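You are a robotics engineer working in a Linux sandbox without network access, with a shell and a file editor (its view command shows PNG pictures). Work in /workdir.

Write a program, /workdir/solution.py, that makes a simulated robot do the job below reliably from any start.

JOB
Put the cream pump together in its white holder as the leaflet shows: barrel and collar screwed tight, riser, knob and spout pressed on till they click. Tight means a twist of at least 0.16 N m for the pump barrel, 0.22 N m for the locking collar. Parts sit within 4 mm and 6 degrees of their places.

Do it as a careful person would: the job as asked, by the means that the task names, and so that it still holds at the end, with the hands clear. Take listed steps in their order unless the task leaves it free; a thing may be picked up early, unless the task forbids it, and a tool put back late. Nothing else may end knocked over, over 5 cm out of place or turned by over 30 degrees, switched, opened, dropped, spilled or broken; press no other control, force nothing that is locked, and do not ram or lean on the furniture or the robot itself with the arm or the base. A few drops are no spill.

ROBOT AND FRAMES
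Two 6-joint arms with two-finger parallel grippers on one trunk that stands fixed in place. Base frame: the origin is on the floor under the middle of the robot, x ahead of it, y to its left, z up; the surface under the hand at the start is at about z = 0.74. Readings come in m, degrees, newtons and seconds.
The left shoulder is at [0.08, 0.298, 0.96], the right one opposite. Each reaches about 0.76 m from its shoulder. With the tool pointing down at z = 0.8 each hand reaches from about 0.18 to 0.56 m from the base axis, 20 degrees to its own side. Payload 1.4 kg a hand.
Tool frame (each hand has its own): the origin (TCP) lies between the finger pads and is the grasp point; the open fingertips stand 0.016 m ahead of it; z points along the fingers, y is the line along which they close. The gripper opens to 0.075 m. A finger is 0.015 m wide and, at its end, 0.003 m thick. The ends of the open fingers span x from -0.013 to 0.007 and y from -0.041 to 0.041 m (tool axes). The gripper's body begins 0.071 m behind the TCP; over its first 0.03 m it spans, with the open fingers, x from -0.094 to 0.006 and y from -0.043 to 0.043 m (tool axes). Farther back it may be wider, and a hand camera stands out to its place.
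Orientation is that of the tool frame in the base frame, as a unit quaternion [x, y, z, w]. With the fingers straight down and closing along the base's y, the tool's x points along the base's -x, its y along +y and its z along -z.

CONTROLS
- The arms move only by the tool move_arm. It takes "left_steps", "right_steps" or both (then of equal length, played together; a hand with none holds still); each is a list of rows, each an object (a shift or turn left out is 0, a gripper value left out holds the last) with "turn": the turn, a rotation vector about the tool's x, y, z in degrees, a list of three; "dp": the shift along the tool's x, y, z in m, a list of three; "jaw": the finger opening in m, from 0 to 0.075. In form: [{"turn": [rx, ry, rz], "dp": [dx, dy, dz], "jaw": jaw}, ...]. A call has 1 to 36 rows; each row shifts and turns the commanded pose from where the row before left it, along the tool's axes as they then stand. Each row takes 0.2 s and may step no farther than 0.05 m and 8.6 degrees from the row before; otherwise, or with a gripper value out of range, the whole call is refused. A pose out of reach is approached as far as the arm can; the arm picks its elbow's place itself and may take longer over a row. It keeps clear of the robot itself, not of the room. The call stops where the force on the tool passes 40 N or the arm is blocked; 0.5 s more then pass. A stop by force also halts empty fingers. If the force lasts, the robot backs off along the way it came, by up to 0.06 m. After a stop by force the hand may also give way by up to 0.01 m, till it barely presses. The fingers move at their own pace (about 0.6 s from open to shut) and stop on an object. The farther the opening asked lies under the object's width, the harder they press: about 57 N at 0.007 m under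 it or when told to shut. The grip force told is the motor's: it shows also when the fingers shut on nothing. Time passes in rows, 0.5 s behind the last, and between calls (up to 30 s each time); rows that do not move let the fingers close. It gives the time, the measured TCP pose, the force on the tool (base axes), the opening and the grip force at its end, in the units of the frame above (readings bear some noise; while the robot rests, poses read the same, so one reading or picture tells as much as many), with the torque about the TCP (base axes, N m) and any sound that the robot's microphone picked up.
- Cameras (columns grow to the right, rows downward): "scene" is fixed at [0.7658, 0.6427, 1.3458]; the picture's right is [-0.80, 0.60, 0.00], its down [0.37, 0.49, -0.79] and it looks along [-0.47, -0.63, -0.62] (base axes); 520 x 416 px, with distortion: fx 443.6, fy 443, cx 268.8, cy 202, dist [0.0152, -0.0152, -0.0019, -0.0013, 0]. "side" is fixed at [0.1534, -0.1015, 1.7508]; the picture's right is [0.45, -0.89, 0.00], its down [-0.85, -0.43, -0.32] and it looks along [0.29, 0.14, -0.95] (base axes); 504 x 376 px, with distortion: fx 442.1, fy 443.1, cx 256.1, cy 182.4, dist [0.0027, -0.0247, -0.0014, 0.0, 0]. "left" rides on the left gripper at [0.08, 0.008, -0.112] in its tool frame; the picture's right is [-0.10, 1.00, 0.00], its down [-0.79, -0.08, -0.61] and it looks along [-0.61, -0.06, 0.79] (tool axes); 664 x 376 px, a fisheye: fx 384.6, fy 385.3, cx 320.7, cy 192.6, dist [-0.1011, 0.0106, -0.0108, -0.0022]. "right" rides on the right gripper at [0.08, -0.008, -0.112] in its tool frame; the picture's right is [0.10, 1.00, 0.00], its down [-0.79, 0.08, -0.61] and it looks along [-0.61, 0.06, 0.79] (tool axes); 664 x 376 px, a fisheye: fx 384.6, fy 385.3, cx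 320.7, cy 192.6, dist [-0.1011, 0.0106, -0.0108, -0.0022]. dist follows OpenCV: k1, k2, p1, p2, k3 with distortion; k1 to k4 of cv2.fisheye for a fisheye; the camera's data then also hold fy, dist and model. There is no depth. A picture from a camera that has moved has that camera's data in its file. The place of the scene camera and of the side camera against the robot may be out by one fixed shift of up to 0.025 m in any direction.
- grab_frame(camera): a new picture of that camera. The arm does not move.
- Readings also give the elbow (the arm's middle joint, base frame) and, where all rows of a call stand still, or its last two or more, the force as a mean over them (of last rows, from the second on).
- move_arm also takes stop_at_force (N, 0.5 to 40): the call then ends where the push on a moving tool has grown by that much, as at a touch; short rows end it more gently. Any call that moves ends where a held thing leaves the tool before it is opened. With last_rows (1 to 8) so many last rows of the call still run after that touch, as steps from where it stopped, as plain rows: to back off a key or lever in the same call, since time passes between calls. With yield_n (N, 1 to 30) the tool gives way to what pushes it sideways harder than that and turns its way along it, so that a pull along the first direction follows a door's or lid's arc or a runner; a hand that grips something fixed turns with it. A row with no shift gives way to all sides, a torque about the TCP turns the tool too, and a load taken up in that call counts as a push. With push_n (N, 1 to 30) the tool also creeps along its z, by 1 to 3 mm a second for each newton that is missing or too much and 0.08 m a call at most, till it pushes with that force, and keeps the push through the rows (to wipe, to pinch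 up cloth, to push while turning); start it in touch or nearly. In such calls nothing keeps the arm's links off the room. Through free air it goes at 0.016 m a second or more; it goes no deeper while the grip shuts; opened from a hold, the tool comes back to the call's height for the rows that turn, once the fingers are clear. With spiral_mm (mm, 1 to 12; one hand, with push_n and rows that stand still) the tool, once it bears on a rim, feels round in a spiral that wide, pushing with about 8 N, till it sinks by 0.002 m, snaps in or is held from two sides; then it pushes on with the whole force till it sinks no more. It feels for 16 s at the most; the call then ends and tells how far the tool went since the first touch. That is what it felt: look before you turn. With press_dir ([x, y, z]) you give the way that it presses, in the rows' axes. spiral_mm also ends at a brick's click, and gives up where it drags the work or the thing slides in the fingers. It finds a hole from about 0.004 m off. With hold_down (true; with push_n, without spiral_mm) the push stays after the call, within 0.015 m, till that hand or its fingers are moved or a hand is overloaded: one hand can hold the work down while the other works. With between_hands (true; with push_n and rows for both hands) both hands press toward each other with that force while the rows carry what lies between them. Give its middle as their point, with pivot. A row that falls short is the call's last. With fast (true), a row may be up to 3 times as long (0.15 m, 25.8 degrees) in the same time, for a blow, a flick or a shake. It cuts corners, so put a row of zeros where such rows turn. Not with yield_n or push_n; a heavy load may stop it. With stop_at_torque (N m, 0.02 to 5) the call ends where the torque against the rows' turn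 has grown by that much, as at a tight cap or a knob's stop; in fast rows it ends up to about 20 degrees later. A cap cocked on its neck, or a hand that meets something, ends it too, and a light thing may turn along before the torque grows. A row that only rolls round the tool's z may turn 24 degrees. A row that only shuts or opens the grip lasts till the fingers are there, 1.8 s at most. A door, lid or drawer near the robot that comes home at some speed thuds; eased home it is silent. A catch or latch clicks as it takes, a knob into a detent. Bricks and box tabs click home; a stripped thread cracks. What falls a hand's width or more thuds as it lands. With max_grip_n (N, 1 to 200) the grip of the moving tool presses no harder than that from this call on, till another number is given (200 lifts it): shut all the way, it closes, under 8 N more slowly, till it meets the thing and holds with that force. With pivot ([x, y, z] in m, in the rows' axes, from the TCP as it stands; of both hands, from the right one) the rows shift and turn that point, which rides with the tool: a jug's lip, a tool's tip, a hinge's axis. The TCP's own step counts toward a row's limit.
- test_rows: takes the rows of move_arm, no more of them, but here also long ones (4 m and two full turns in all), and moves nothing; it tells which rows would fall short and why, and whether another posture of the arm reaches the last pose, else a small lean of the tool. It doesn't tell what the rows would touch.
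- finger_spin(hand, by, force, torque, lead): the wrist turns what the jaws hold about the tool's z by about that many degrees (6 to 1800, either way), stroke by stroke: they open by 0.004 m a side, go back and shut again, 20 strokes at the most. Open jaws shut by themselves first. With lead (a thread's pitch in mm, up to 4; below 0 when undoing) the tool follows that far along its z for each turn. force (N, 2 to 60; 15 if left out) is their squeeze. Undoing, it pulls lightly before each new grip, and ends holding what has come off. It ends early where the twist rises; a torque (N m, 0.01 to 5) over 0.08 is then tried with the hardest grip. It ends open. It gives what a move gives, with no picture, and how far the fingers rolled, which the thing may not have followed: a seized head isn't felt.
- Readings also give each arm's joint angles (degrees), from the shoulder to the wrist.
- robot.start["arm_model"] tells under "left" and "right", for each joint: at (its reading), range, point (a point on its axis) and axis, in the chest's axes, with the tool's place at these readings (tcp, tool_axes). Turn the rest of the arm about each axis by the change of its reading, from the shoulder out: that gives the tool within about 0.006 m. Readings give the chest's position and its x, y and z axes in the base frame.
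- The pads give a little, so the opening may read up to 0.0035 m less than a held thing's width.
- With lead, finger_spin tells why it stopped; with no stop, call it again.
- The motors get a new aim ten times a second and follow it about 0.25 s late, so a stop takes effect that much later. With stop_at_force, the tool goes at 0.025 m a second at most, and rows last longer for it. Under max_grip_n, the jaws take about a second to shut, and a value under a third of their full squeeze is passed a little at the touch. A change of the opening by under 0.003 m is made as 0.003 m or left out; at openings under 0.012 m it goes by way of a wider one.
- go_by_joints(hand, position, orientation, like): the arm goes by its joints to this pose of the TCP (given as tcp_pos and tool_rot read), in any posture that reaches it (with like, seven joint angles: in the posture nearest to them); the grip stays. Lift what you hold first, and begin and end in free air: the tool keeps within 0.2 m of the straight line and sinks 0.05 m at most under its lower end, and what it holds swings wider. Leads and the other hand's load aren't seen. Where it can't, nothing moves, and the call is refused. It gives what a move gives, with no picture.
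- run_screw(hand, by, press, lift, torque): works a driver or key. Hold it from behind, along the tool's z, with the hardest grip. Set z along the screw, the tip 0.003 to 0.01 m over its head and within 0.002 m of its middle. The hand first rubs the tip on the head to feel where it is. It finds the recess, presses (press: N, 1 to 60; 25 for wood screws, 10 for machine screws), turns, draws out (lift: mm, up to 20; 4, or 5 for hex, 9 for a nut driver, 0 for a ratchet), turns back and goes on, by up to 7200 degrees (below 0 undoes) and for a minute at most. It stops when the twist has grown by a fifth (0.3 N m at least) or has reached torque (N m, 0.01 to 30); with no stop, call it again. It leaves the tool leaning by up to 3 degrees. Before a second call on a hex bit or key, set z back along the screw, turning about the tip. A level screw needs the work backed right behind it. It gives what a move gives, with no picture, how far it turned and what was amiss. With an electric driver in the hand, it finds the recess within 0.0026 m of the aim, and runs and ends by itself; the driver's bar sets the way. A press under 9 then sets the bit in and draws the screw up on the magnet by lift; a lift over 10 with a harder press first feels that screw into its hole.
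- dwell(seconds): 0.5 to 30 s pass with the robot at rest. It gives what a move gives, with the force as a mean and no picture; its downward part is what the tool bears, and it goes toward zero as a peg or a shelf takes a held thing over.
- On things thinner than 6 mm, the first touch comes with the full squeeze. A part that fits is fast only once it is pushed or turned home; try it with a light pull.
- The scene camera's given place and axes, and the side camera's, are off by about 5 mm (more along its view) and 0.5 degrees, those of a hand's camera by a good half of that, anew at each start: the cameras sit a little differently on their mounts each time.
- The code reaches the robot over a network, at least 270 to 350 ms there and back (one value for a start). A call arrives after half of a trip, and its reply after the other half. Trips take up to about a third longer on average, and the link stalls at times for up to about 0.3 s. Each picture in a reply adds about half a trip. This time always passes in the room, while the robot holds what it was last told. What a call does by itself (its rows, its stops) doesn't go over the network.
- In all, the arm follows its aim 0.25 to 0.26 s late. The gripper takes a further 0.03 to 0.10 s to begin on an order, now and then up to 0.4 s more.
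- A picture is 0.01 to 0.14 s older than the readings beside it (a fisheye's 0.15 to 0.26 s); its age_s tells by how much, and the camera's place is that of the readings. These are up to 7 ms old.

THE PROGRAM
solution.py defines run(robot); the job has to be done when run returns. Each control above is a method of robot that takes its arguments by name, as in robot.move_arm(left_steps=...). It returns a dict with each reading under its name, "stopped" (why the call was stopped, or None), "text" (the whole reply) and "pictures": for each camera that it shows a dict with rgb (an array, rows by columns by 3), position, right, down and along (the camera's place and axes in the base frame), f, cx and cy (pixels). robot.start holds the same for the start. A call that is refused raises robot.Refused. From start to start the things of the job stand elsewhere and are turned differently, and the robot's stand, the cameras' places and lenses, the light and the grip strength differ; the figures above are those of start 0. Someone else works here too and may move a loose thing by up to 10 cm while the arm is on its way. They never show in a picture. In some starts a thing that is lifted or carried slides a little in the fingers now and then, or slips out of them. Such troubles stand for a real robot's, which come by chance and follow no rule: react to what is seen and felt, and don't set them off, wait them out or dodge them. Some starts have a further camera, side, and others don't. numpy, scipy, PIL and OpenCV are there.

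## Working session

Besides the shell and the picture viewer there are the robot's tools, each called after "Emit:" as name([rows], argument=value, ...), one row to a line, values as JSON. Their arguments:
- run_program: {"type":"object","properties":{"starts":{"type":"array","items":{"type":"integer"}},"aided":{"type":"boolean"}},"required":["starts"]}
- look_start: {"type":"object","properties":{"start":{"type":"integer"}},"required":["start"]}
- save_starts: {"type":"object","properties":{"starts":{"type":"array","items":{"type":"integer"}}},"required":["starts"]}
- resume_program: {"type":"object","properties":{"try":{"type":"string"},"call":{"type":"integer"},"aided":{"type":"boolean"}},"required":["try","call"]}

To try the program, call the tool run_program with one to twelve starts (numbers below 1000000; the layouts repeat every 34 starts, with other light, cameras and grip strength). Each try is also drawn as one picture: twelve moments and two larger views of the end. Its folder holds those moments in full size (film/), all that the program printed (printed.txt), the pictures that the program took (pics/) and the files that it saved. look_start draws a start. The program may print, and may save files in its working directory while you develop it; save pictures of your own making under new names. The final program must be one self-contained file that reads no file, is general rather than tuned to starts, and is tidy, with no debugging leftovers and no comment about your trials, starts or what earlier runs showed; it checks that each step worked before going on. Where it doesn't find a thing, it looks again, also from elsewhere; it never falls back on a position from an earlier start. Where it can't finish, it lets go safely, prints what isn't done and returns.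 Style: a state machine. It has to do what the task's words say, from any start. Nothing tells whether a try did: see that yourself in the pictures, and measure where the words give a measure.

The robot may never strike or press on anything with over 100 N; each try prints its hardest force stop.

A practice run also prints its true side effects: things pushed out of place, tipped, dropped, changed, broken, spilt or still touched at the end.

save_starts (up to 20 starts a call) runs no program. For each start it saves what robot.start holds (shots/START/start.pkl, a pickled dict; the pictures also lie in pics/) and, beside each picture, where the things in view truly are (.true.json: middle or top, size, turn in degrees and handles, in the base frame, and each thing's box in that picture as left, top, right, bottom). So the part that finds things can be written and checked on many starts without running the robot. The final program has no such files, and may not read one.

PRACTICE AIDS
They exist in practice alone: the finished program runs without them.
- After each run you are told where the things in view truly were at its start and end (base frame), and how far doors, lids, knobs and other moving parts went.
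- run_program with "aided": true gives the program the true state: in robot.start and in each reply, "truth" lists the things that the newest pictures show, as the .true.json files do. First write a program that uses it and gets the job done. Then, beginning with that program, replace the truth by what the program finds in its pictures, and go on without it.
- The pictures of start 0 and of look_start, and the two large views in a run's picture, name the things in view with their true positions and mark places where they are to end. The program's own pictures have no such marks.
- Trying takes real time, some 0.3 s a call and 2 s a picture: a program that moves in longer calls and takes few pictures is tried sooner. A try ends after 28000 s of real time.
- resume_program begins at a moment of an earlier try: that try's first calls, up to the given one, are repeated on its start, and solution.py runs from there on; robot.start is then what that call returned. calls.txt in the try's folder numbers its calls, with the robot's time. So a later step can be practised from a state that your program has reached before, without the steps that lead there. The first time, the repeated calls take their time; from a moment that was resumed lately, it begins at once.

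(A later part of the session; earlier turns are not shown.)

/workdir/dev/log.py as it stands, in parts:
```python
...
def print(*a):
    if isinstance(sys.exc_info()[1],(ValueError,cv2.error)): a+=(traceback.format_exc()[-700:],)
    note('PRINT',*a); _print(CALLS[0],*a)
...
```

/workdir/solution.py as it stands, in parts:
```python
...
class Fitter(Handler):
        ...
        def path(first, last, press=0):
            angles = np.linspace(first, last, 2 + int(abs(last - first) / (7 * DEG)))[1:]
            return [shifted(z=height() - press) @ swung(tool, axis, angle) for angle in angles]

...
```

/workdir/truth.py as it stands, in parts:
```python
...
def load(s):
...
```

Emit:
run_program(starts=[216,217,218,219,220,221,222,223,224,225])

```text
start 216: the program ran to its end; ended at 1501 s after 896 calls; force stops 1, the hardest at 40 N; side effects: none; picture: runs/070_start216/film.png
truly, at the start (base frame, m): valve body middle [0.322, 0.273, 0.766], turned -61.0 degrees; valve ball middle [0.583, 0.31, 0.747], turned 70.0 degrees; valve ball middle [0.53, 0.259, 0.755], turned 3.0 degrees; return spring middle [0.571, 0.075, 0.767], turned -87.0 degrees; pump plunger middle [0.635, 0.386, 0.777], turned -135.0 degrees; cover plate middle [0.31, -0.341, 0.751], turned 73.0 degrees; pump barrel middle [0.314, -0.029, 0.76], turned -48.0 degrees; riser tube middle [0.486, -0.254, 0.808], turned -91.0 degrees; locking collar middle [0.642, -0.331, 0.75], turned 34.0 degrees; pump knob middle [0.559, -0.116, 0.752], turned 26.0 degrees; pump spout middle [0.486, -0.329, 0.779], turned -91.0 degrees; green plug middle [0.3, 0.558, 0.747], turned -90.0 degrees; red plug middle [0.384, 0.558, 0.747], turned -90.0 degrees; blue plug middle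 [0.342, 0.628, 0.747], turned -90.0 degrees; yellow plug middle [0.426, 0.628, 0.747], turned -90.0 degrees; drying board middle [0.436, -0.253, 0.76], turned -91.0 degrees
truly, at the end (base frame, m): valve body middle [0.489, 0.001, 0.768], turned -90.0 degrees; return spring middle [0.489, 0.029, 0.805], turned -67.0 degrees; pump plunger middle [0.489, 0.031, 0.87], turned -144.0 degrees; cover plate middle [0.488, 0.002, 0.851], turned -91.0 degrees; pump barrel middle [0.489, 0.03, 0.819], turned -137.0 degrees; riser tube middle [0.489, -0.034, 0.835], turned -75.0 degrees; locking collar middle [0.489, 0.03, 0.867], turned 126.0 degrees; pump knob middle [0.489, 0.031, 0.91], turned 34.0 degrees; pump spout middle [0.464, -0.034, 0.897], turned -89.0 degrees; green plug middle [0.3, 0.558, 0.747], turned -90.0 degrees; red plug middle [0.384, 0.558, 0.747], turned -90.0 degrees; blue plug middle [0.342, 0.628, 0.747], turned -90.0 degrees; yellow plug middle [0.426, 0.628, 0.747], turned -90.0 degrees; drying board middle [0.436, -0.253, 0.76], turned -91.0 degrees; yellow price ticket middle [0.45, -0.729, 0.77], turned -90.0 degrees; drying board middle [0.448, 0.245, 0.752], turned -90.0 degrees
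The body is in place.
The first ball is in place.
The second ball is in place.
The barrel is in place.
The riser is in place.
The spring is in place.
The plunger is in place.
The cover is in place.
Setback: the right hand met something.
The collar is in place.
The knob is in place.
The spout is in place.
The pump is together.

start 217: the program ran to its end; ended at 1719 s after 1033 calls; force stops 0; side effects: none; picture: runs/070_start217/film.png
truly, at the start (base frame, m): valve body middle [0.555, 0.352, 0.765], turned 101.0 degrees; valve ball middle [0.358, 0.29, 0.747], turned -177.0 degrees; valve ball middle [0.346, 0.206, 0.747], turned -81.0 degrees; return spring middle [0.64, -0.07, 0.767], turned 147.0 degrees; pump plunger middle [0.635, 0.371, 0.777], turned -137.0 degrees; cover plate middle [0.38, -0.273, 0.753], turned -3.0 degrees; pump barrel middle [0.441, -0.117, 0.76], turned -133.0 degrees; riser tube middle [0.548, -0.3, 0.808], turned -90.0 degrees; locking collar middle [0.34, -0.031, 0.75], turned -87.0 degrees; pump knob middle [0.487, -0.445, 0.752], turned -75.0 degrees; pump spout middle [0.549, -0.375, 0.779], turned -90.0 degrees; drying board middle [0.515, 0.175, 0.752], turned -84.0 degrees; drying board middle [0.498, -0.3, 0.76], turned -90.0 degrees
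truly, at the end (base frame, m): valve body middle [0.539, -0.048, 0.768], turned -90.0 degrees; return spring middle [0.539, -0.019, 0.805], turned 120.0 degrees; pump plunger middle [0.539, -0.019, 0.87], turned -177.0 degrees; cover plate middle [0.539, -0.05, 0.851], turned -92.0 degrees; pump barrel middle [0.539, -0.019, 0.819], turned 165.0 degrees; riser tube middle [0.539, -0.083, 0.835], turned -67.0 degrees; locking collar middle [0.539, -0.019, 0.867], turned -175.0 degrees; pump knob middle [0.539, -0.019, 0.91], turned 8.0 degrees; pump spout middle [0.514, -0.083, 0.897], turned -90.0 degrees; green plug middle [0.35, 0.508, 0.747], turned -90.0 degrees; blue plug middle [0.392, 0.578, 0.747], turned -90.0 degrees; red plug middle [0.434, 0.508, 0.747], turned -90.0 degrees; yellow plug middle [0.476, 0.578, 0.747], turned -90.0 degrees; drying board middle [0.498, -0.3, 0.76], turned -90.0 degrees
The body is in place.
The first ball is in place.
The second ball is in place.
The barrel is in place.
The riser is in place.
The spring is in place.
The plunger is in place.
The cover is in place.
The collar is in place.
The knob is in place.
The spout is in place.
The pump is together.

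start 218: the program ran to its end; ended at 1332 s after 806 calls; force stops 0; side effects: none; picture: runs/070_start218/film.png
truly, at the start (base frame, m): valve body middle [0.282, -0.036, 0.76], turned -28.0 degrees; valve ball middle [0.41, 0.132, 0.755], turned -83.0 degrees; valve ball middle [0.442, 0.107, 0.755], turned -70.0 degrees; return spring middle [0.549, -0.123, 0.767], turned 133.0 degrees; pump plunger middle [0.371, 0.182, 0.785], turned 75.0 degrees; cover plate middle [0.565, -0.229, 0.746], turned -68.0 degrees; pump barrel middle [0.568, 0.193, 0.76], turned 81.0 degrees; riser tube middle [0.433, -0.376, 0.808], turned -95.0 degrees; locking collar middle [0.32, -0.18, 0.75], turned -138.0 degrees; pump knob middle [0.458, -0.201, 0.752], turned -30.0 degrees; pump spout middle [0.426, -0.451, 0.779], turned -95.0 degrees; drying board middle [0.382, 0.158, 0.752], turned -94.0 degrees; drying board middle [0.383, -0.371, 0.76], turned -95.0 degrees; yellow price ticket middle [0.4, -0.829, 0.77], turned -90.0 degrees; lane divider middle [0.498, -0.829, 0.769], turned -90.0 degrees; green price ticket middle [0.4, -0.892, 0.77], turned -90.0 degrees
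truly, at the end (base frame, m): valve body middle [0.438, -0.099, 0.768], turned -90.0 degrees; pump plunger middle [0.438, -0.069, 0.87], turned -6.0 degrees; cover plate middle [0.438, -0.101, 0.851], turned -92.0 degrees; pump barrel middle [0.438, -0.07, 0.819], turned 135.0 degrees; riser tube middle [0.438, -0.134, 0.835], turned -57.0 degrees; locking collar middle [0.438, -0.07, 0.867], turned -74.0 degrees; pump knob middle [0.438, -0.069, 0.91], turned -16.0 degrees; pump spout middle [0.414, -0.133, 0.897], turned -91.0 degrees; green plug middle [0.25, 0.458, 0.747], turned -90.0 degrees; blue plug middle [0.292, 0.528, 0.747], turned -90.0 degrees; red plug middle [0.334, 0.458, 0.747], turned -90.0 degrees; yellow plug middle [0.376, 0.528, 0.747], turned -90.0 degrees; drying board middle [0.383, -0.371, 0.76], turned -95.0 degrees; drying board middle [0.382, 0.158, 0.752], turned -94.0 degrees
The body is in place.
The first ball is in place.
The second ball is in place.
The barrel is in place.
The riser is in place.
The spring is in place.
The plunger is in place.
The cover is in place.
The collar is in place.
The knob is in place.
The spout is in place.
The pump is together.

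start 219: the program ran to its end; ended at 1355 s after 788 calls; force stops 0; side effects: none; picture: runs/070_start219/film.png
truly, at the start (base frame, m): valve body middle [0.252, 0.116, 0.76], turned 100.0 degrees; valve ball middle [0.5, 0.324, 0.747], turned 167.0 degrees; valve ball middle [0.418, 0.119, 0.755], turned -30.0 degrees; return spring middle [0.254, -0.021, 0.767], turned -141.0 degrees; pump plunger middle [0.526, 0.042, 0.777], turned -19.0 degrees; cover plate middle [0.272, -0.183, 0.751], turned -56.0 degrees; pump barrel middle [0.547, 0.242, 0.76], turned 103.0 degrees; riser tube middle [0.448, -0.3, 0.808], turned -90.0 degrees; locking collar middle [0.551, -0.229, 0.75], turned 104.0 degrees; pump knob middle [0.302, -0.336, 0.76], turned 88.0 degrees; pump spout middle [0.449, -0.375, 0.779], turned -90.0 degrees; drying board middle [0.398, 0.195, 0.752], turned -90.0 degrees; drying board middle [0.398, -0.3, 0.76], turned -90.0 degrees; red plug middle [0.334, 0.508, 0.747], turned -90.0 degrees; leaflet middle [0.729, 0.038, 0.873], turned -98.0 degrees; green plug middle [0.25, 0.508, 0.747], turned -90.0 degrees
truly, at the end (base frame, m): valve body middle [0.438, -0.049, 0.768], turned -90.0 degrees; valve ball middle [0.438, -0.083, 0.763], turned 72.0 degrees; return spring middle [0.439, -0.019, 0.805], turned 147.0 degrees; pump plunger middle [0.439, -0.019, 0.87], turned -32.0 degrees; cover plate middle [0.438, -0.05, 0.851], turned -93.0 degrees; pump barrel middle [0.438, -0.02, 0.819], turned 161.0 degrees; riser tube middle [0.438, -0.084, 0.835], turned -77.0 degrees; locking collar middle [0.438, -0.02, 0.867], turned 130.0 degrees; pump knob middle [0.439, -0.019, 0.91], turned 51.0 degrees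; pump spout middle [0.414, -0.083, 0.897], turned -90.0 degrees; green plug middle [0.25, 0.508, 0.747], turned -90.0 degrees; red plug middle [0.334, 0.508, 0.747], turned -90.0 degrees; blue plug middle [0.292, 0.578, 0.747], turned -90.0 degrees; yellow plug middle [0.376, 0.578, 0.747], turned -90.0 degrees; drying board middle [0.398, -0.3, 0.76], turned -90.0 degrees; drying board middle [0.398, 0.195, 0.752], turned -90.0 degrees
The body is in place.
The first ball is in place.
The second ball is in place.
The barrel is in place.
The riser is in place.
The spring is in place.
The plunger is in place.
The cover is in place.
The collar is in place.
The knob is in place.
The spout is in place.
The pump is together.

start 220: the program ran to its end; ended at 1527 s after 925 calls; force stops 0; side effects: none; picture: runs/070_start220/film.png
truly, at the start (base frame, m): valve body middle [0.262, 0.119, 0.768], turned 180.0 degrees; valve ball middle [0.242, -0.067, 0.747], turned -30.0 degrees; valve ball middle [0.479, 0.302, 0.747], turned -88.0 degrees; return spring middle [0.329, -0.197, 0.767], turned -90.0 degrees; pump plunger middle [0.306, -0.044, 0.777], turned 97.0 degrees; cover plate middle [0.41, -0.323, 0.754], turned 78.0 degrees; pump barrel middle [0.245, -0.185, 0.76], turned -131.0 degrees; riser tube middle [0.473, -0.38, 0.808], turned -102.0 degrees; locking collar middle [0.454, -0.144, 0.754], turned -156.0 degrees; pump knob middle [0.26, -0.341, 0.752], turned 45.0 degrees; pump spout middle [0.457, -0.454, 0.779], turned -102.0 degrees; drying board middle [0.334, 0.135, 0.752], turned -87.0 degrees; drying board middle [0.424, -0.369, 0.76], turned -102.0 degrees; leaflet middle [0.683, -0.108, 0.873], turned -90.0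 degrees
truly, at the end (base frame, m): valve body middle [0.388, -0.099, 0.768], turned -90.0 degrees; return spring middle [0.388, -0.068, 0.805], turned -28.0 degrees; pump plunger middle [0.388, -0.069, 0.87], turned 52.0 degrees; cover plate middle [0.388, -0.1, 0.851], turned -92.0 degrees; pump barrel middle [0.388, -0.07, 0.819], turned -120.0 degrees; riser tube middle [0.388, -0.134, 0.835], turned -63.0 degrees; locking collar middle [0.388, -0.07, 0.867], turned 114.0 degrees; pump knob middle [0.388, -0.069, 0.91], turned -21.0 degrees; pump spout middle [0.364, -0.134, 0.897], turned -90.0 degrees; red plug middle [0.284, 0.458, 0.747], turned -90.0 degrees; green plug middle [0.2, 0.458, 0.747], turned -90.0 degrees; blue plug middle [0.242, 0.528, 0.747], turned -90.0 degrees; yellow plug middle [0.326, 0.528, 0.747], turned -90.0 degrees; drying board middle [0.424, -0.369, 0.76], turned -102.0 degrees; yellow price ticket middle [0.35, -0.829, 0.77], turned -90.0 degrees; drying board middle [0.334, 0.135, 0.752], turned -87.0 degrees
The body is in place.
The first ball is in place.
The second ball is in place.
The barrel is in place.
The riser is in place.
The spring is in place.
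The plunger is in place.
The cover is in place.
The collar is in place.
The knob is in place.
The spout is in place.
The pump is together.

start 221: the program ran to its end; ended at 1855 s after 1062 calls; force stops 0; side effects: none; picture: runs/070_start221/film.png
truly, at the start (base frame, m): valve body middle [0.603, 0.257, 0.76], turned 129.0 degrees; valve ball middle [0.299, 0.068, 0.747], turned -159.0 degrees; valve ball middle [0.632, 0.009, 0.747], turned -29.0 degrees; return spring middle [0.337, 0.413, 0.767], turned -3.0 degrees; pump plunger middle [0.552, -0.097, 0.777], turned -85.0 degrees; cover plate middle [0.496, -0.412, 0.751], turned -15.0 degrees; pump barrel middle [0.353, -0.077, 0.76], turned -170.0 degrees; riser tube middle [0.448, -0.25, 0.808], turned -90.0 degrees; locking collar middle [0.576, -0.211, 0.75], turned -81.0 degrees; pump knob middle [0.257, -0.258, 0.752], turned -120.0 degrees; pump spout middle [0.449, -0.325, 0.779], turned -90.0 degrees; drying board middle [0.398, 0.245, 0.752], turned -90.0 degrees; yellow price ticket middle [0.4, -0.729, 0.77], turned -90.0 degrees; drying board middle [0.398, -0.25, 0.76], turned -90.0 degrees; green price ticket middle [0.4, -0.792, 0.77], turned -90.0 degrees; lane divider middle [0.498, -0.729, 0.769], turned -90.0 degrees
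truly, at the end (base frame, m): valve body middle [0.438, 0.001, 0.768], turned -90.0 degrees; valve ball middle [0.438, 0.03, 0.769], turned -13.0 degrees; valve ball middle [0.438, -0.033, 0.763], turned 36.0 degrees; return spring middle [0.439, 0.031, 0.805], turned 3.0 degrees; pump plunger middle [0.438, 0.031, 0.87], turned -66.0 degrees; cover plate middle [0.438, 0.0, 0.851], turned -91.0 degrees; pump barrel middle [0.438, 0.03, 0.819], turned 149.0 degrees; riser tube middle [0.438, -0.034, 0.835], turned -75.0 degrees; locking collar middle [0.438, 0.03, 0.867], turned -71.0 degrees; pump knob middle [0.438, 0.031, 0.91], turned -6.0 degrees; pump spout middle [0.414, -0.034, 0.897], turned -89.0 degrees; green plug middle [0.25, 0.558, 0.747], turned -90.0 degrees; red plug middle [0.334, 0.558, 0.747], turned -90.0 degrees; blue plug middle [0.292, 0.628, 0.747], turned -90.0 degrees; yellow plug middle [0.376, 0.628, 0.747], turned -90.0 degrees; yellow price ticket middle [0.4, -0.729, 0.77], turned -90.0 degrees
The body is in place.
The first ball is in place.
The second ball is in place.
The barrel is in place.
The riser is in place.
The spring is in place.
The plunger is in place.
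The cover is in place.
Setback: the collar is not where it was.
The collar is in place.
The knob is in place.
The spout is in place.
The pump is together.

start 222: the program ran to its end; ended at 1301 s after 801 calls; force stops 0; side effects: none; picture: runs/070_start222/film.png
truly, at the start (base frame, m): valve body middle [0.416, 0.374, 0.767], turned -15.0 degrees; valve ball middle [0.281, 0.341, 0.747], turned 70.0 degrees; valve ball middle [0.476, 0.137, 0.755], turned 61.0 degrees; return spring middle [0.269, 0.29, 0.752], turned -101.0 degrees; pump plunger middle [0.322, 0.083, 0.777], turned -27.0 degrees; cover plate middle [0.287, -0.046, 0.746], turned -117.0 degrees; pump barrel middle [0.562, 0.144, 0.76], turned 120.0 degrees; riser tube middle [0.448, -0.25, 0.808], turned -90.0 degrees; locking collar middle [0.604, -0.342, 0.75], turned 168.0 degrees; pump knob middle [0.367, -0.27, 0.76], turned -125.0 degrees; pump spout middle [0.449, -0.325, 0.779], turned -90.0 degrees; drying board middle [0.398, 0.245, 0.752], turned -90.0 degrees; drying board middle [0.398, -0.25, 0.76], turned -90.0 degrees
truly, at the end (base frame, m): valve body middle [0.438, 0.001, 0.768], turned -90.0 degrees; valve ball middle [0.438, 0.03, 0.769], turned -72.0 degrees; valve ball middle [0.438, -0.033, 0.763], turned -176.0 degrees; return spring middle [0.439, 0.03, 0.805], turned -106.0 degrees; pump plunger middle [0.439, 0.031, 0.87], turned 23.0 degrees; cover plate middle [0.438, 0.0, 0.851], turned -92.0 degrees; pump barrel middle [0.438, 0.03, 0.819], turned 118.0 degrees; riser tube middle [0.438, -0.034, 0.835], turned -85.0 degrees; locking collar middle [0.438, 0.03, 0.867], turned 177.0 degrees; pump knob middle [0.439,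 0.031, 0.91], turned -26.0 degrees; pump spout middle [0.414, -0.034, 0.897], turned -90.0 degrees; red plug middle [0.334, 0.558, 0.747], turned -90.0 degrees; blue plug middle [0.292, 0.628, 0.747], turned -90.0 degrees; drying board middle [0.398, -0.25, 0.76], turned -90.0 degrees; yellow price ticket middle [0.4, -0.729, 0.77], turned -90.0 degrees; drying board middle [0.398, 0.245, 0.752], turned -90.0 degrees
The body is in place.
The first ball is in place.
The second ball is in place.
The barrel is in place.
The riser is in place.
The spring is in place.
The plunger is in place.
The cover is in place.
The collar is in place.
The knob is in place.
The spout is in place.
The pump is together.

start 223: the program ran to its end; ended at 1533 s after 856 calls; force stops 1, the hardest at 40 N; side effects: none; picture: runs/070_start223/film.png
truly, at the start (base frame, m): valve body middle [0.337, 0.347, 0.767], turned 8.0 degrees; valve ball middle [0.56, 0.136, 0.747], turned 46.0 degrees; valve ball middle [0.451, 0.092, 0.747], turned -3.0 degrees; return spring middle [0.498, 0.414, 0.767], turned -136.0 degrees; pump plunger middle [0.633, 0.276, 0.777], turned 2.0 degrees; cover plate middle [0.605, 0.003, 0.746], turned 93.0 degrees; pump barrel middle [0.351, 0.242, 0.768], turned 52.0 degrees; riser tube middle [0.494, -0.236, 0.808], turned -91.0 degrees; locking collar middle [0.594, -0.228, 0.75], turned 158.0 degrees; pump knob middle [0.29, -0.33, 0.752], turned -69.0 degrees; pump spout middle [0.493, -0.311, 0.779], turned -91.0 degrees; drying board middle [0.448, 0.245, 0.752], turned -90.0 degrees; drying board middle [0.444, -0.236, 0.76], turned -91.0 degrees; yellow price ticket middle [0.45, -0.729, 0.77], turned -90.0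 degrees; green plug middle [0.3, 0.558, 0.747], turned -90.0 degrees; red plug middle [0.384, 0.558, 0.747], turned -90.0 degrees
truly, at the end (base frame, m): valve body middle [0.489, 0.002, 0.768], turned -90.0 degrees; return spring middle [0.49, 0.03, 0.805], turned -163.0 degrees; pump plunger middle [0.489, 0.031, 0.87], turned -22.0 degrees; cover plate middle [0.488, 0.001, 0.851], turned -91.0 degrees; pump barrel middle [0.489, 0.031, 0.819], turned 166.0 degrees; riser tube middle [0.489, -0.033, 0.835], turned -75.0 degrees; locking collar middle [0.489, 0.031, 0.867], turned 144.0 degrees; pump knob middle [0.489, 0.031, 0.91], turned 38.0 degrees; pump spout middle [0.464, -0.034, 0.897], turned -88.0 degrees; green plug middle [0.3, 0.558, 0.747], turned -90.0 degrees; red plug middle [0.384, 0.558, 0.747], turned -90.0 degrees; blue plug middle [0.342, 0.628, 0.747], turned -90.0 degrees; drying board middle [0.448, 0.248, 0.752], turned -89.0 degrees; yellow price ticket middle [0.45, -0.729, 0.77], turned -90.0 degrees; drying board middle [0.444, -0.236, 0.76], turned -91.0 degrees
Setback: the body slipped out of the fingers.
The body is in place.
The first ball is in place.
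The second ball is in place.
The barrel is in place.
The riser is in place.
The spring is in place.
The plunger is in place.
The cover is in place.
The collar is in place.
The knob is in place.
The spout is in place.
The pump is together.

start 224: the program ran to its end; ended at 1371 s after 804 calls; force stops 0; side effects: none; picture: runs/070_start224/film.png
truly, at the start (base frame, m): valve body middle [0.562, 0.169, 0.76], turned -76.0 degrees; valve ball middle [0.285, 0.158, 0.755], turned -122.0 degrees; valve ball middle [0.321, 0.036, 0.755], turned -174.0 degrees; return spring middle [0.475, -0.011, 0.767], turned -73.0 degrees; pump plunger middle [0.469, 0.111, 0.777], turned -171.0 degrees; cover plate middle [0.359, -0.524, 0.751], turned 30.0 degrees; pump barrel middle [0.249, 0.211, 0.768], turned -21.0 degrees; riser tube middle [0.484, -0.393, 0.808], turned -88.0 degrees; locking collar middle [0.453, -0.18, 0.754], turned 89.0 degrees; pump knob middle [0.254, -0.279, 0.752], turned 136.0 degrees; pump spout middle [0.487, -0.468, 0.779], turned -88.0 degrees; drying board middle [0.33, 0.122, 0.752], turned -90.0 degrees; drying board middle [0.434, -0.394, 0.76], turned -88.0 degrees; red plug middle [0.284, 0.408, 0.747], turned -90.0 degrees; green plug middle [0.2, 0.408, 0.747], turned -90.0 degrees; leaflet middle [0.668, -0.125, 0.873], turned -85.0 degrees
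truly, at the end (base frame, m): valve body middle [0.388, -0.149, 0.768], turned -90.0 degrees; return spring middle [0.388, -0.122, 0.805], turned -73.0 degrees; pump plunger middle [0.388, -0.121, 0.87], turned -162.0 degrees; cover plate middle [0.388, -0.151, 0.851], turned -93.0 degrees; pump barrel middle [0.388, -0.12, 0.819], turned 104.0 degrees; riser tube middle [0.388, -0.184, 0.835], turned -47.0 degrees; locking collar middle [0.388, -0.12, 0.867], turned -14.0 degrees; pump knob middle [0.388, -0.121, 0.91], turned -83.0 degrees; pump spout middle [0.364, -0.184, 0.897], turned -90.0 degrees; blue plug middle [0.242, 0.478, 0.747], turned -90.0 degrees; green plug middle [0.2, 0.408, 0.747], turned -90.0 degrees; red plug middle [0.284, 0.408, 0.747], turned -90.0 degrees; yellow plug middle [0.326, 0.478, 0.747], turned -90.0 degrees; drying board middle [0.434, -0.394, 0.76], turned -88.0 degrees
The body is in place.
The first ball is in place.
The second ball is in place.
The barrel is in place.
The riser is in place.
The spring is in place.
The plunger is in place.
The cover is in place.
The collar is in place.
The knob is in place.
The spout is in place.
The pump is together.

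start 225: the program ran to its end; ended at 1324 s after 797 calls; force stops 0; side effects: none; picture: runs/070_start225/film.png
truly, at the start (base frame, m): valve body middle [0.588, 0.112, 0.76], turned -25.0 degrees; valve ball middle [0.231, -0.037, 0.747], turned -35.0 degrees; valve ball middle [0.473, 0.064, 0.747], turned 178.0 degrees; return spring middle [0.308, -0.024, 0.752], turned -9.0 degrees; pump plunger middle [0.498, -0.002, 0.777], turned -65.0 degrees; cover plate middle [0.497, -0.499, 0.746], turned 81.0 degrees; pump barrel middle [0.413, 0.23, 0.768], turned -115.0 degrees; riser tube middle [0.398, -0.4, 0.808], turned -90.0 degrees; locking collar middle [0.253, -0.215, 0.75], turned -144.0 degrees; pump knob middle [0.22, -0.294, 0.752], turned 151.0 degrees; pump spout middle [0.399, -0.475, 0.779], turned -90.0 degrees; drying board middle [0.332, 0.129, 0.752], turned -98.0 degrees; drying board middle [0.348, -0.4, 0.76], turned -90.0 degrees; yellow price ticket middle [0.35, -0.879, 0.77], turned -90.0 degrees; red plug middle [0.284, 0.408, 0.747], turned -90.0 degrees; lane divider middle [0.448, -0.879, 0.769], turned -90.0 degrees
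truly, at the end (base frame, m): valve body middle [0.388, -0.149, 0.768], turned -91.0 degrees; return spring middle [0.389, -0.121, 0.805], turned -103.0 degrees; pump plunger middle [0.389, -0.12, 0.87], turned -61.0 degrees; cover plate middle [0.388, -0.151, 0.851], turned -93.0 degrees; pump barrel middle [0.388, -0.12, 0.819], turned 11.0 degrees; riser tube middle [0.388, -0.184, 0.835], turned -70.0 degrees; locking collar middle [0.388, -0.12, 0.867], turned 163.0 degrees; pump knob middle [0.389, -0.12, 0.91], turned 87.0 degrees; pump spout middle [0.363, -0.184, 0.897], turned -91.0 degrees; blue plug middle [0.242, 0.478, 0.747], turned -90.0 degrees; green plug middle [0.2, 0.408, 0.747], turned -90.0 degrees; red plug middle [0.284, 0.408, 0.747], turned -90.0 degrees; yellow plug middle [0.326, 0.478, 0.747], turned -90.0 degrees; drying board middle [0.348, -0.4, 0.76], turned -90.0 degrees; drying board middle [0.332, 0.129, 0.752], turned -98.0 degrees
The body is in place.
The first ball is in place.
The second ball is in place.
The barrel is in place.
The riser is in place.
The spring is in place.
The plunger is in place.
The cover is in place.
The collar is in place.
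The knob is in place.
The spout is in place.
The pump is together.
```

```bash
cd /workdir; cmp solution.py runs/070_start216/solution.py && echo identical; grep -i -n "stop" runs/070_start216/calls.txt runs/070_start223/calls.txt | head; cat > /tmp/chk.py <<'EOF'
import json,glob,numpy as np,cv2,os
B={216:(.489,.001),217:(.539,-.048),218:(.438,-.099),219:(.438,-.049),220:(.388,-.099),223:(.489,.002),224:(.388,-.149),225:(.388,-.149)}
rows=[]
for s,(x,y) in B.items():
    F=sorted(glob.glob(f'/workdir/runs/070_start{s}/pics/*t.json'),key=lambda f:int(os.path.basename(f).split('_')[0])); row=[]; k0=20
    for name,P in (('ball1',(x,y+.029,.769)),('ball2',(x,y-.035,.763)),('spring',(x,y+.029,.83))):
        P=np.array(P); hit=None
        for k in range(k0,len(F)):
            d=json.load(open(F[k])); v=P-np.array(d['position'])
            if np.hypot(*v[:2])<0.14*-v[2] and -v[2]<.32:
                c=np.array([v@d['right'],v@d['down'],v@d['along']]); th=np.arctan2(np.hypot(*c[:2]),c[2]); r=th*(1+sum(a*th**(2*i+2) for i,a in enumerate(d['dist'])))
                u=np.array([d['cx'],d['cy']])+d.get('f',d.get('fx'))*r*c[:2]/np.hypot(*c[:2]); hit=k; break
        if hit is None: im=np.zeros((200,200,3),np.uint8)
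        else:
            k0=hit+(1 if name=='ball1' else 28); im=cv2.resize(cv2.getRectSubPix(cv2.imread(F[hit][:-4]+'png'),(130,130),tuple(map(float,u))),(200,200),interpolation=cv2.INTER_CUBIC)
        cv2.putText(im,f'{s} {name} {os.path.basename(F[hit])[:3] if hit else ""}',(3,14),0,.45,(0,255,255),1); row.append(im)
    rows.append(np.hstack(row))
cv2.imwrite('/workdir/tmp/final_check.png',np.hstack([np.vstack(rows[:4]),np.vstack(rows[4:])])); print('ok')
EOF
python /tmp/chk.py
```

```text
identical
ok
```

View /workdir/tmp/final_check.png

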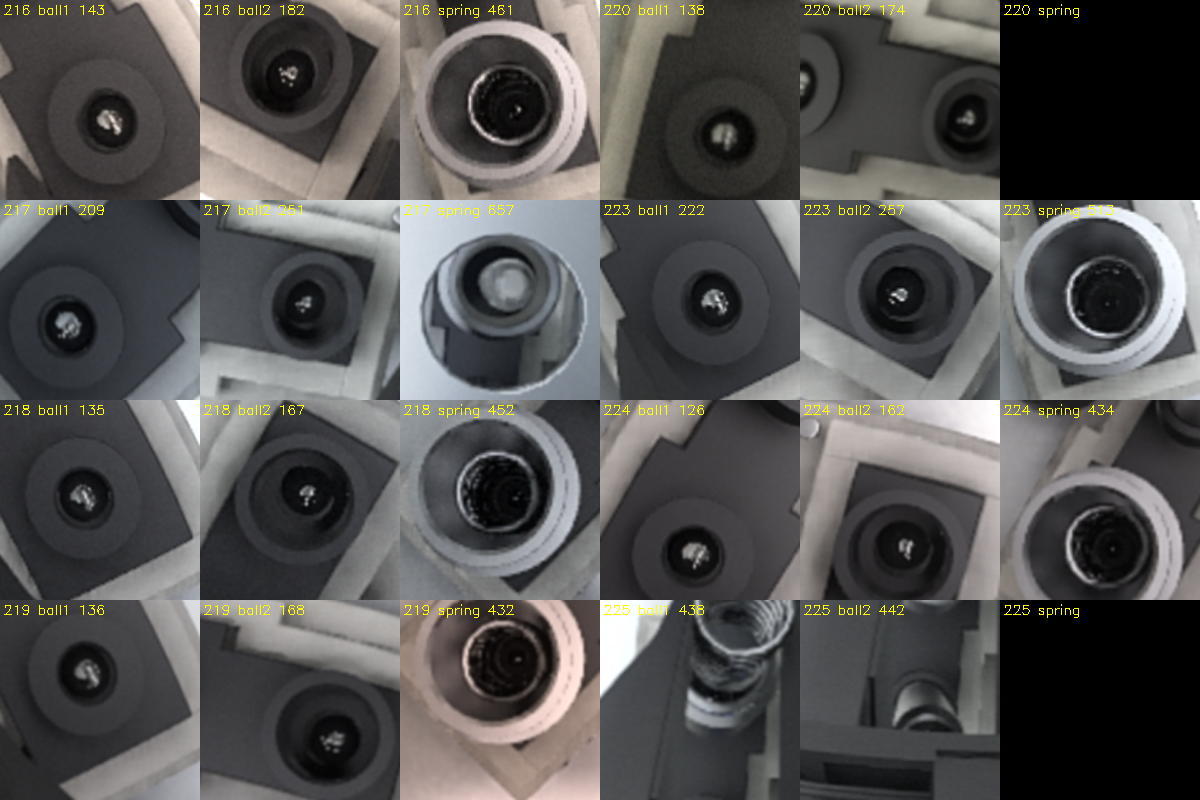

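View /workdir/runs/070_start216/film.png

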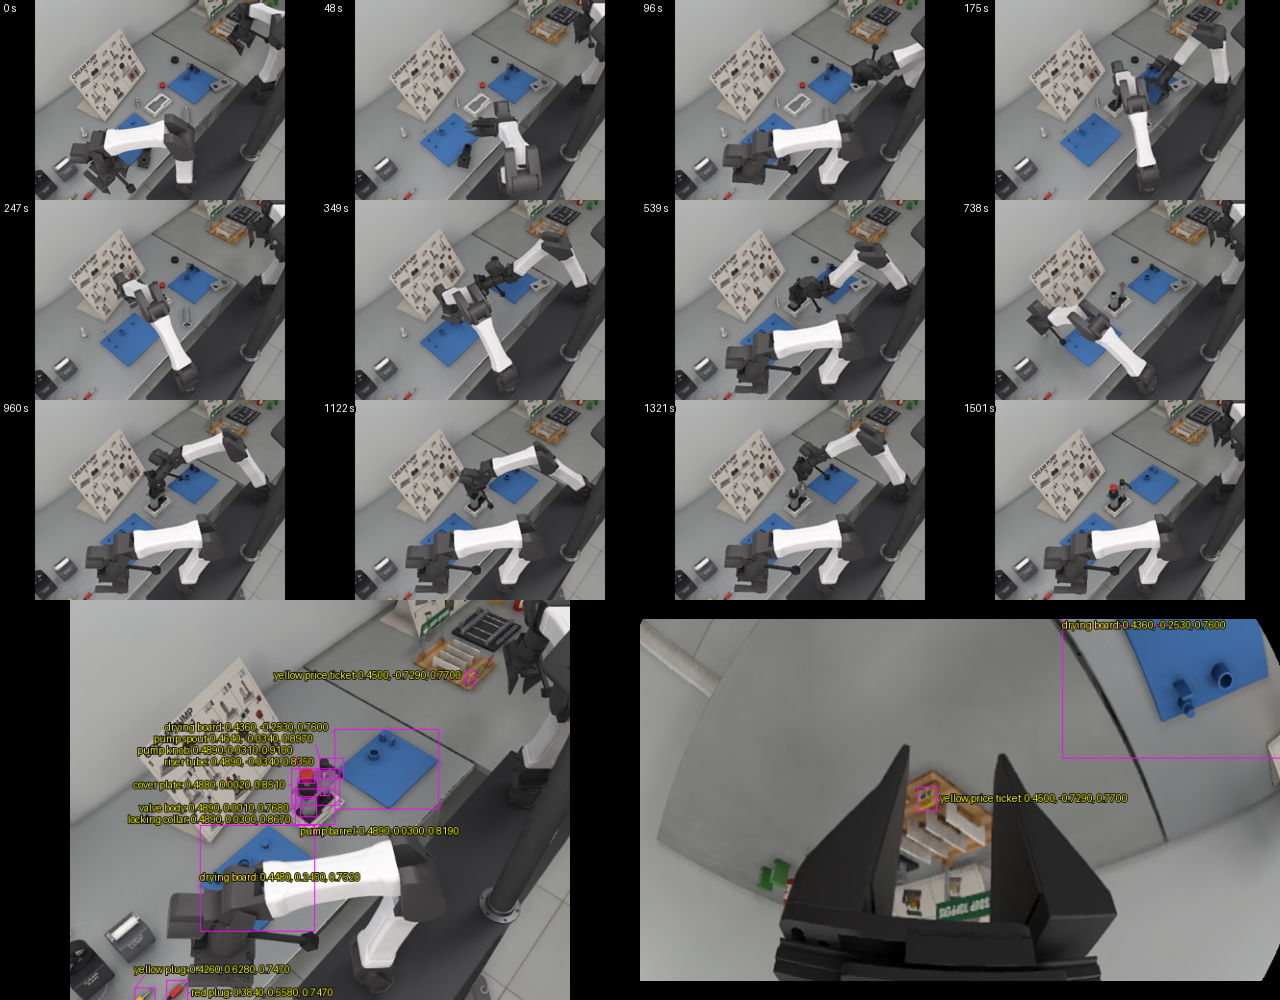

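View /workdir/runs/070_start223/film.png

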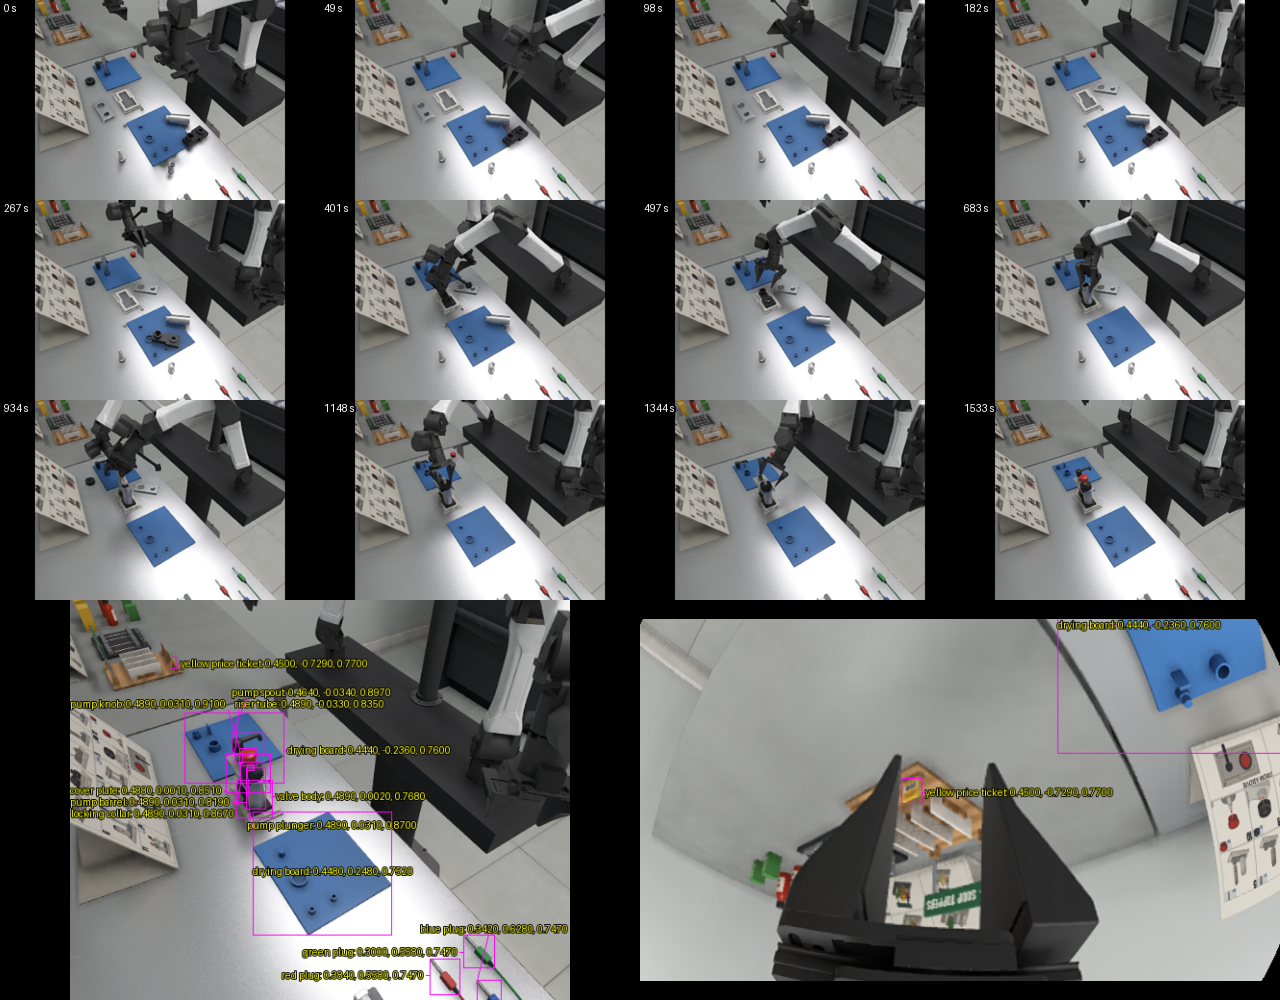

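```bash
cd /workdir && sed -e 's/^B=.*/B={225:(.388,-.149)}/' -e 's/<0.14\*/<0.24*/' -e "s/k0=20/k0=24/" -e "s/^cv2.imwrite.*/cv2.imwrite('\/workdir\/tmp\/final_check2.png',rows[0]); print('ok')/" /tmp/chk.py > /tmp/chk2.py && python /tmp/chk2.py && cmp solution.py tmp/solution_070.py && echo unchanged
```

```text
ok
unchanged
```

View /workdir/tmp/final_check2.png

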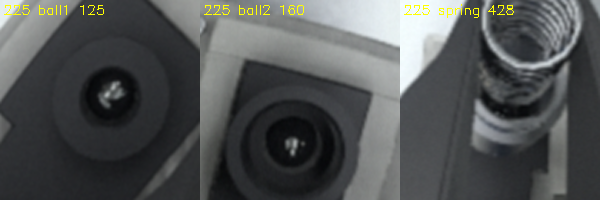

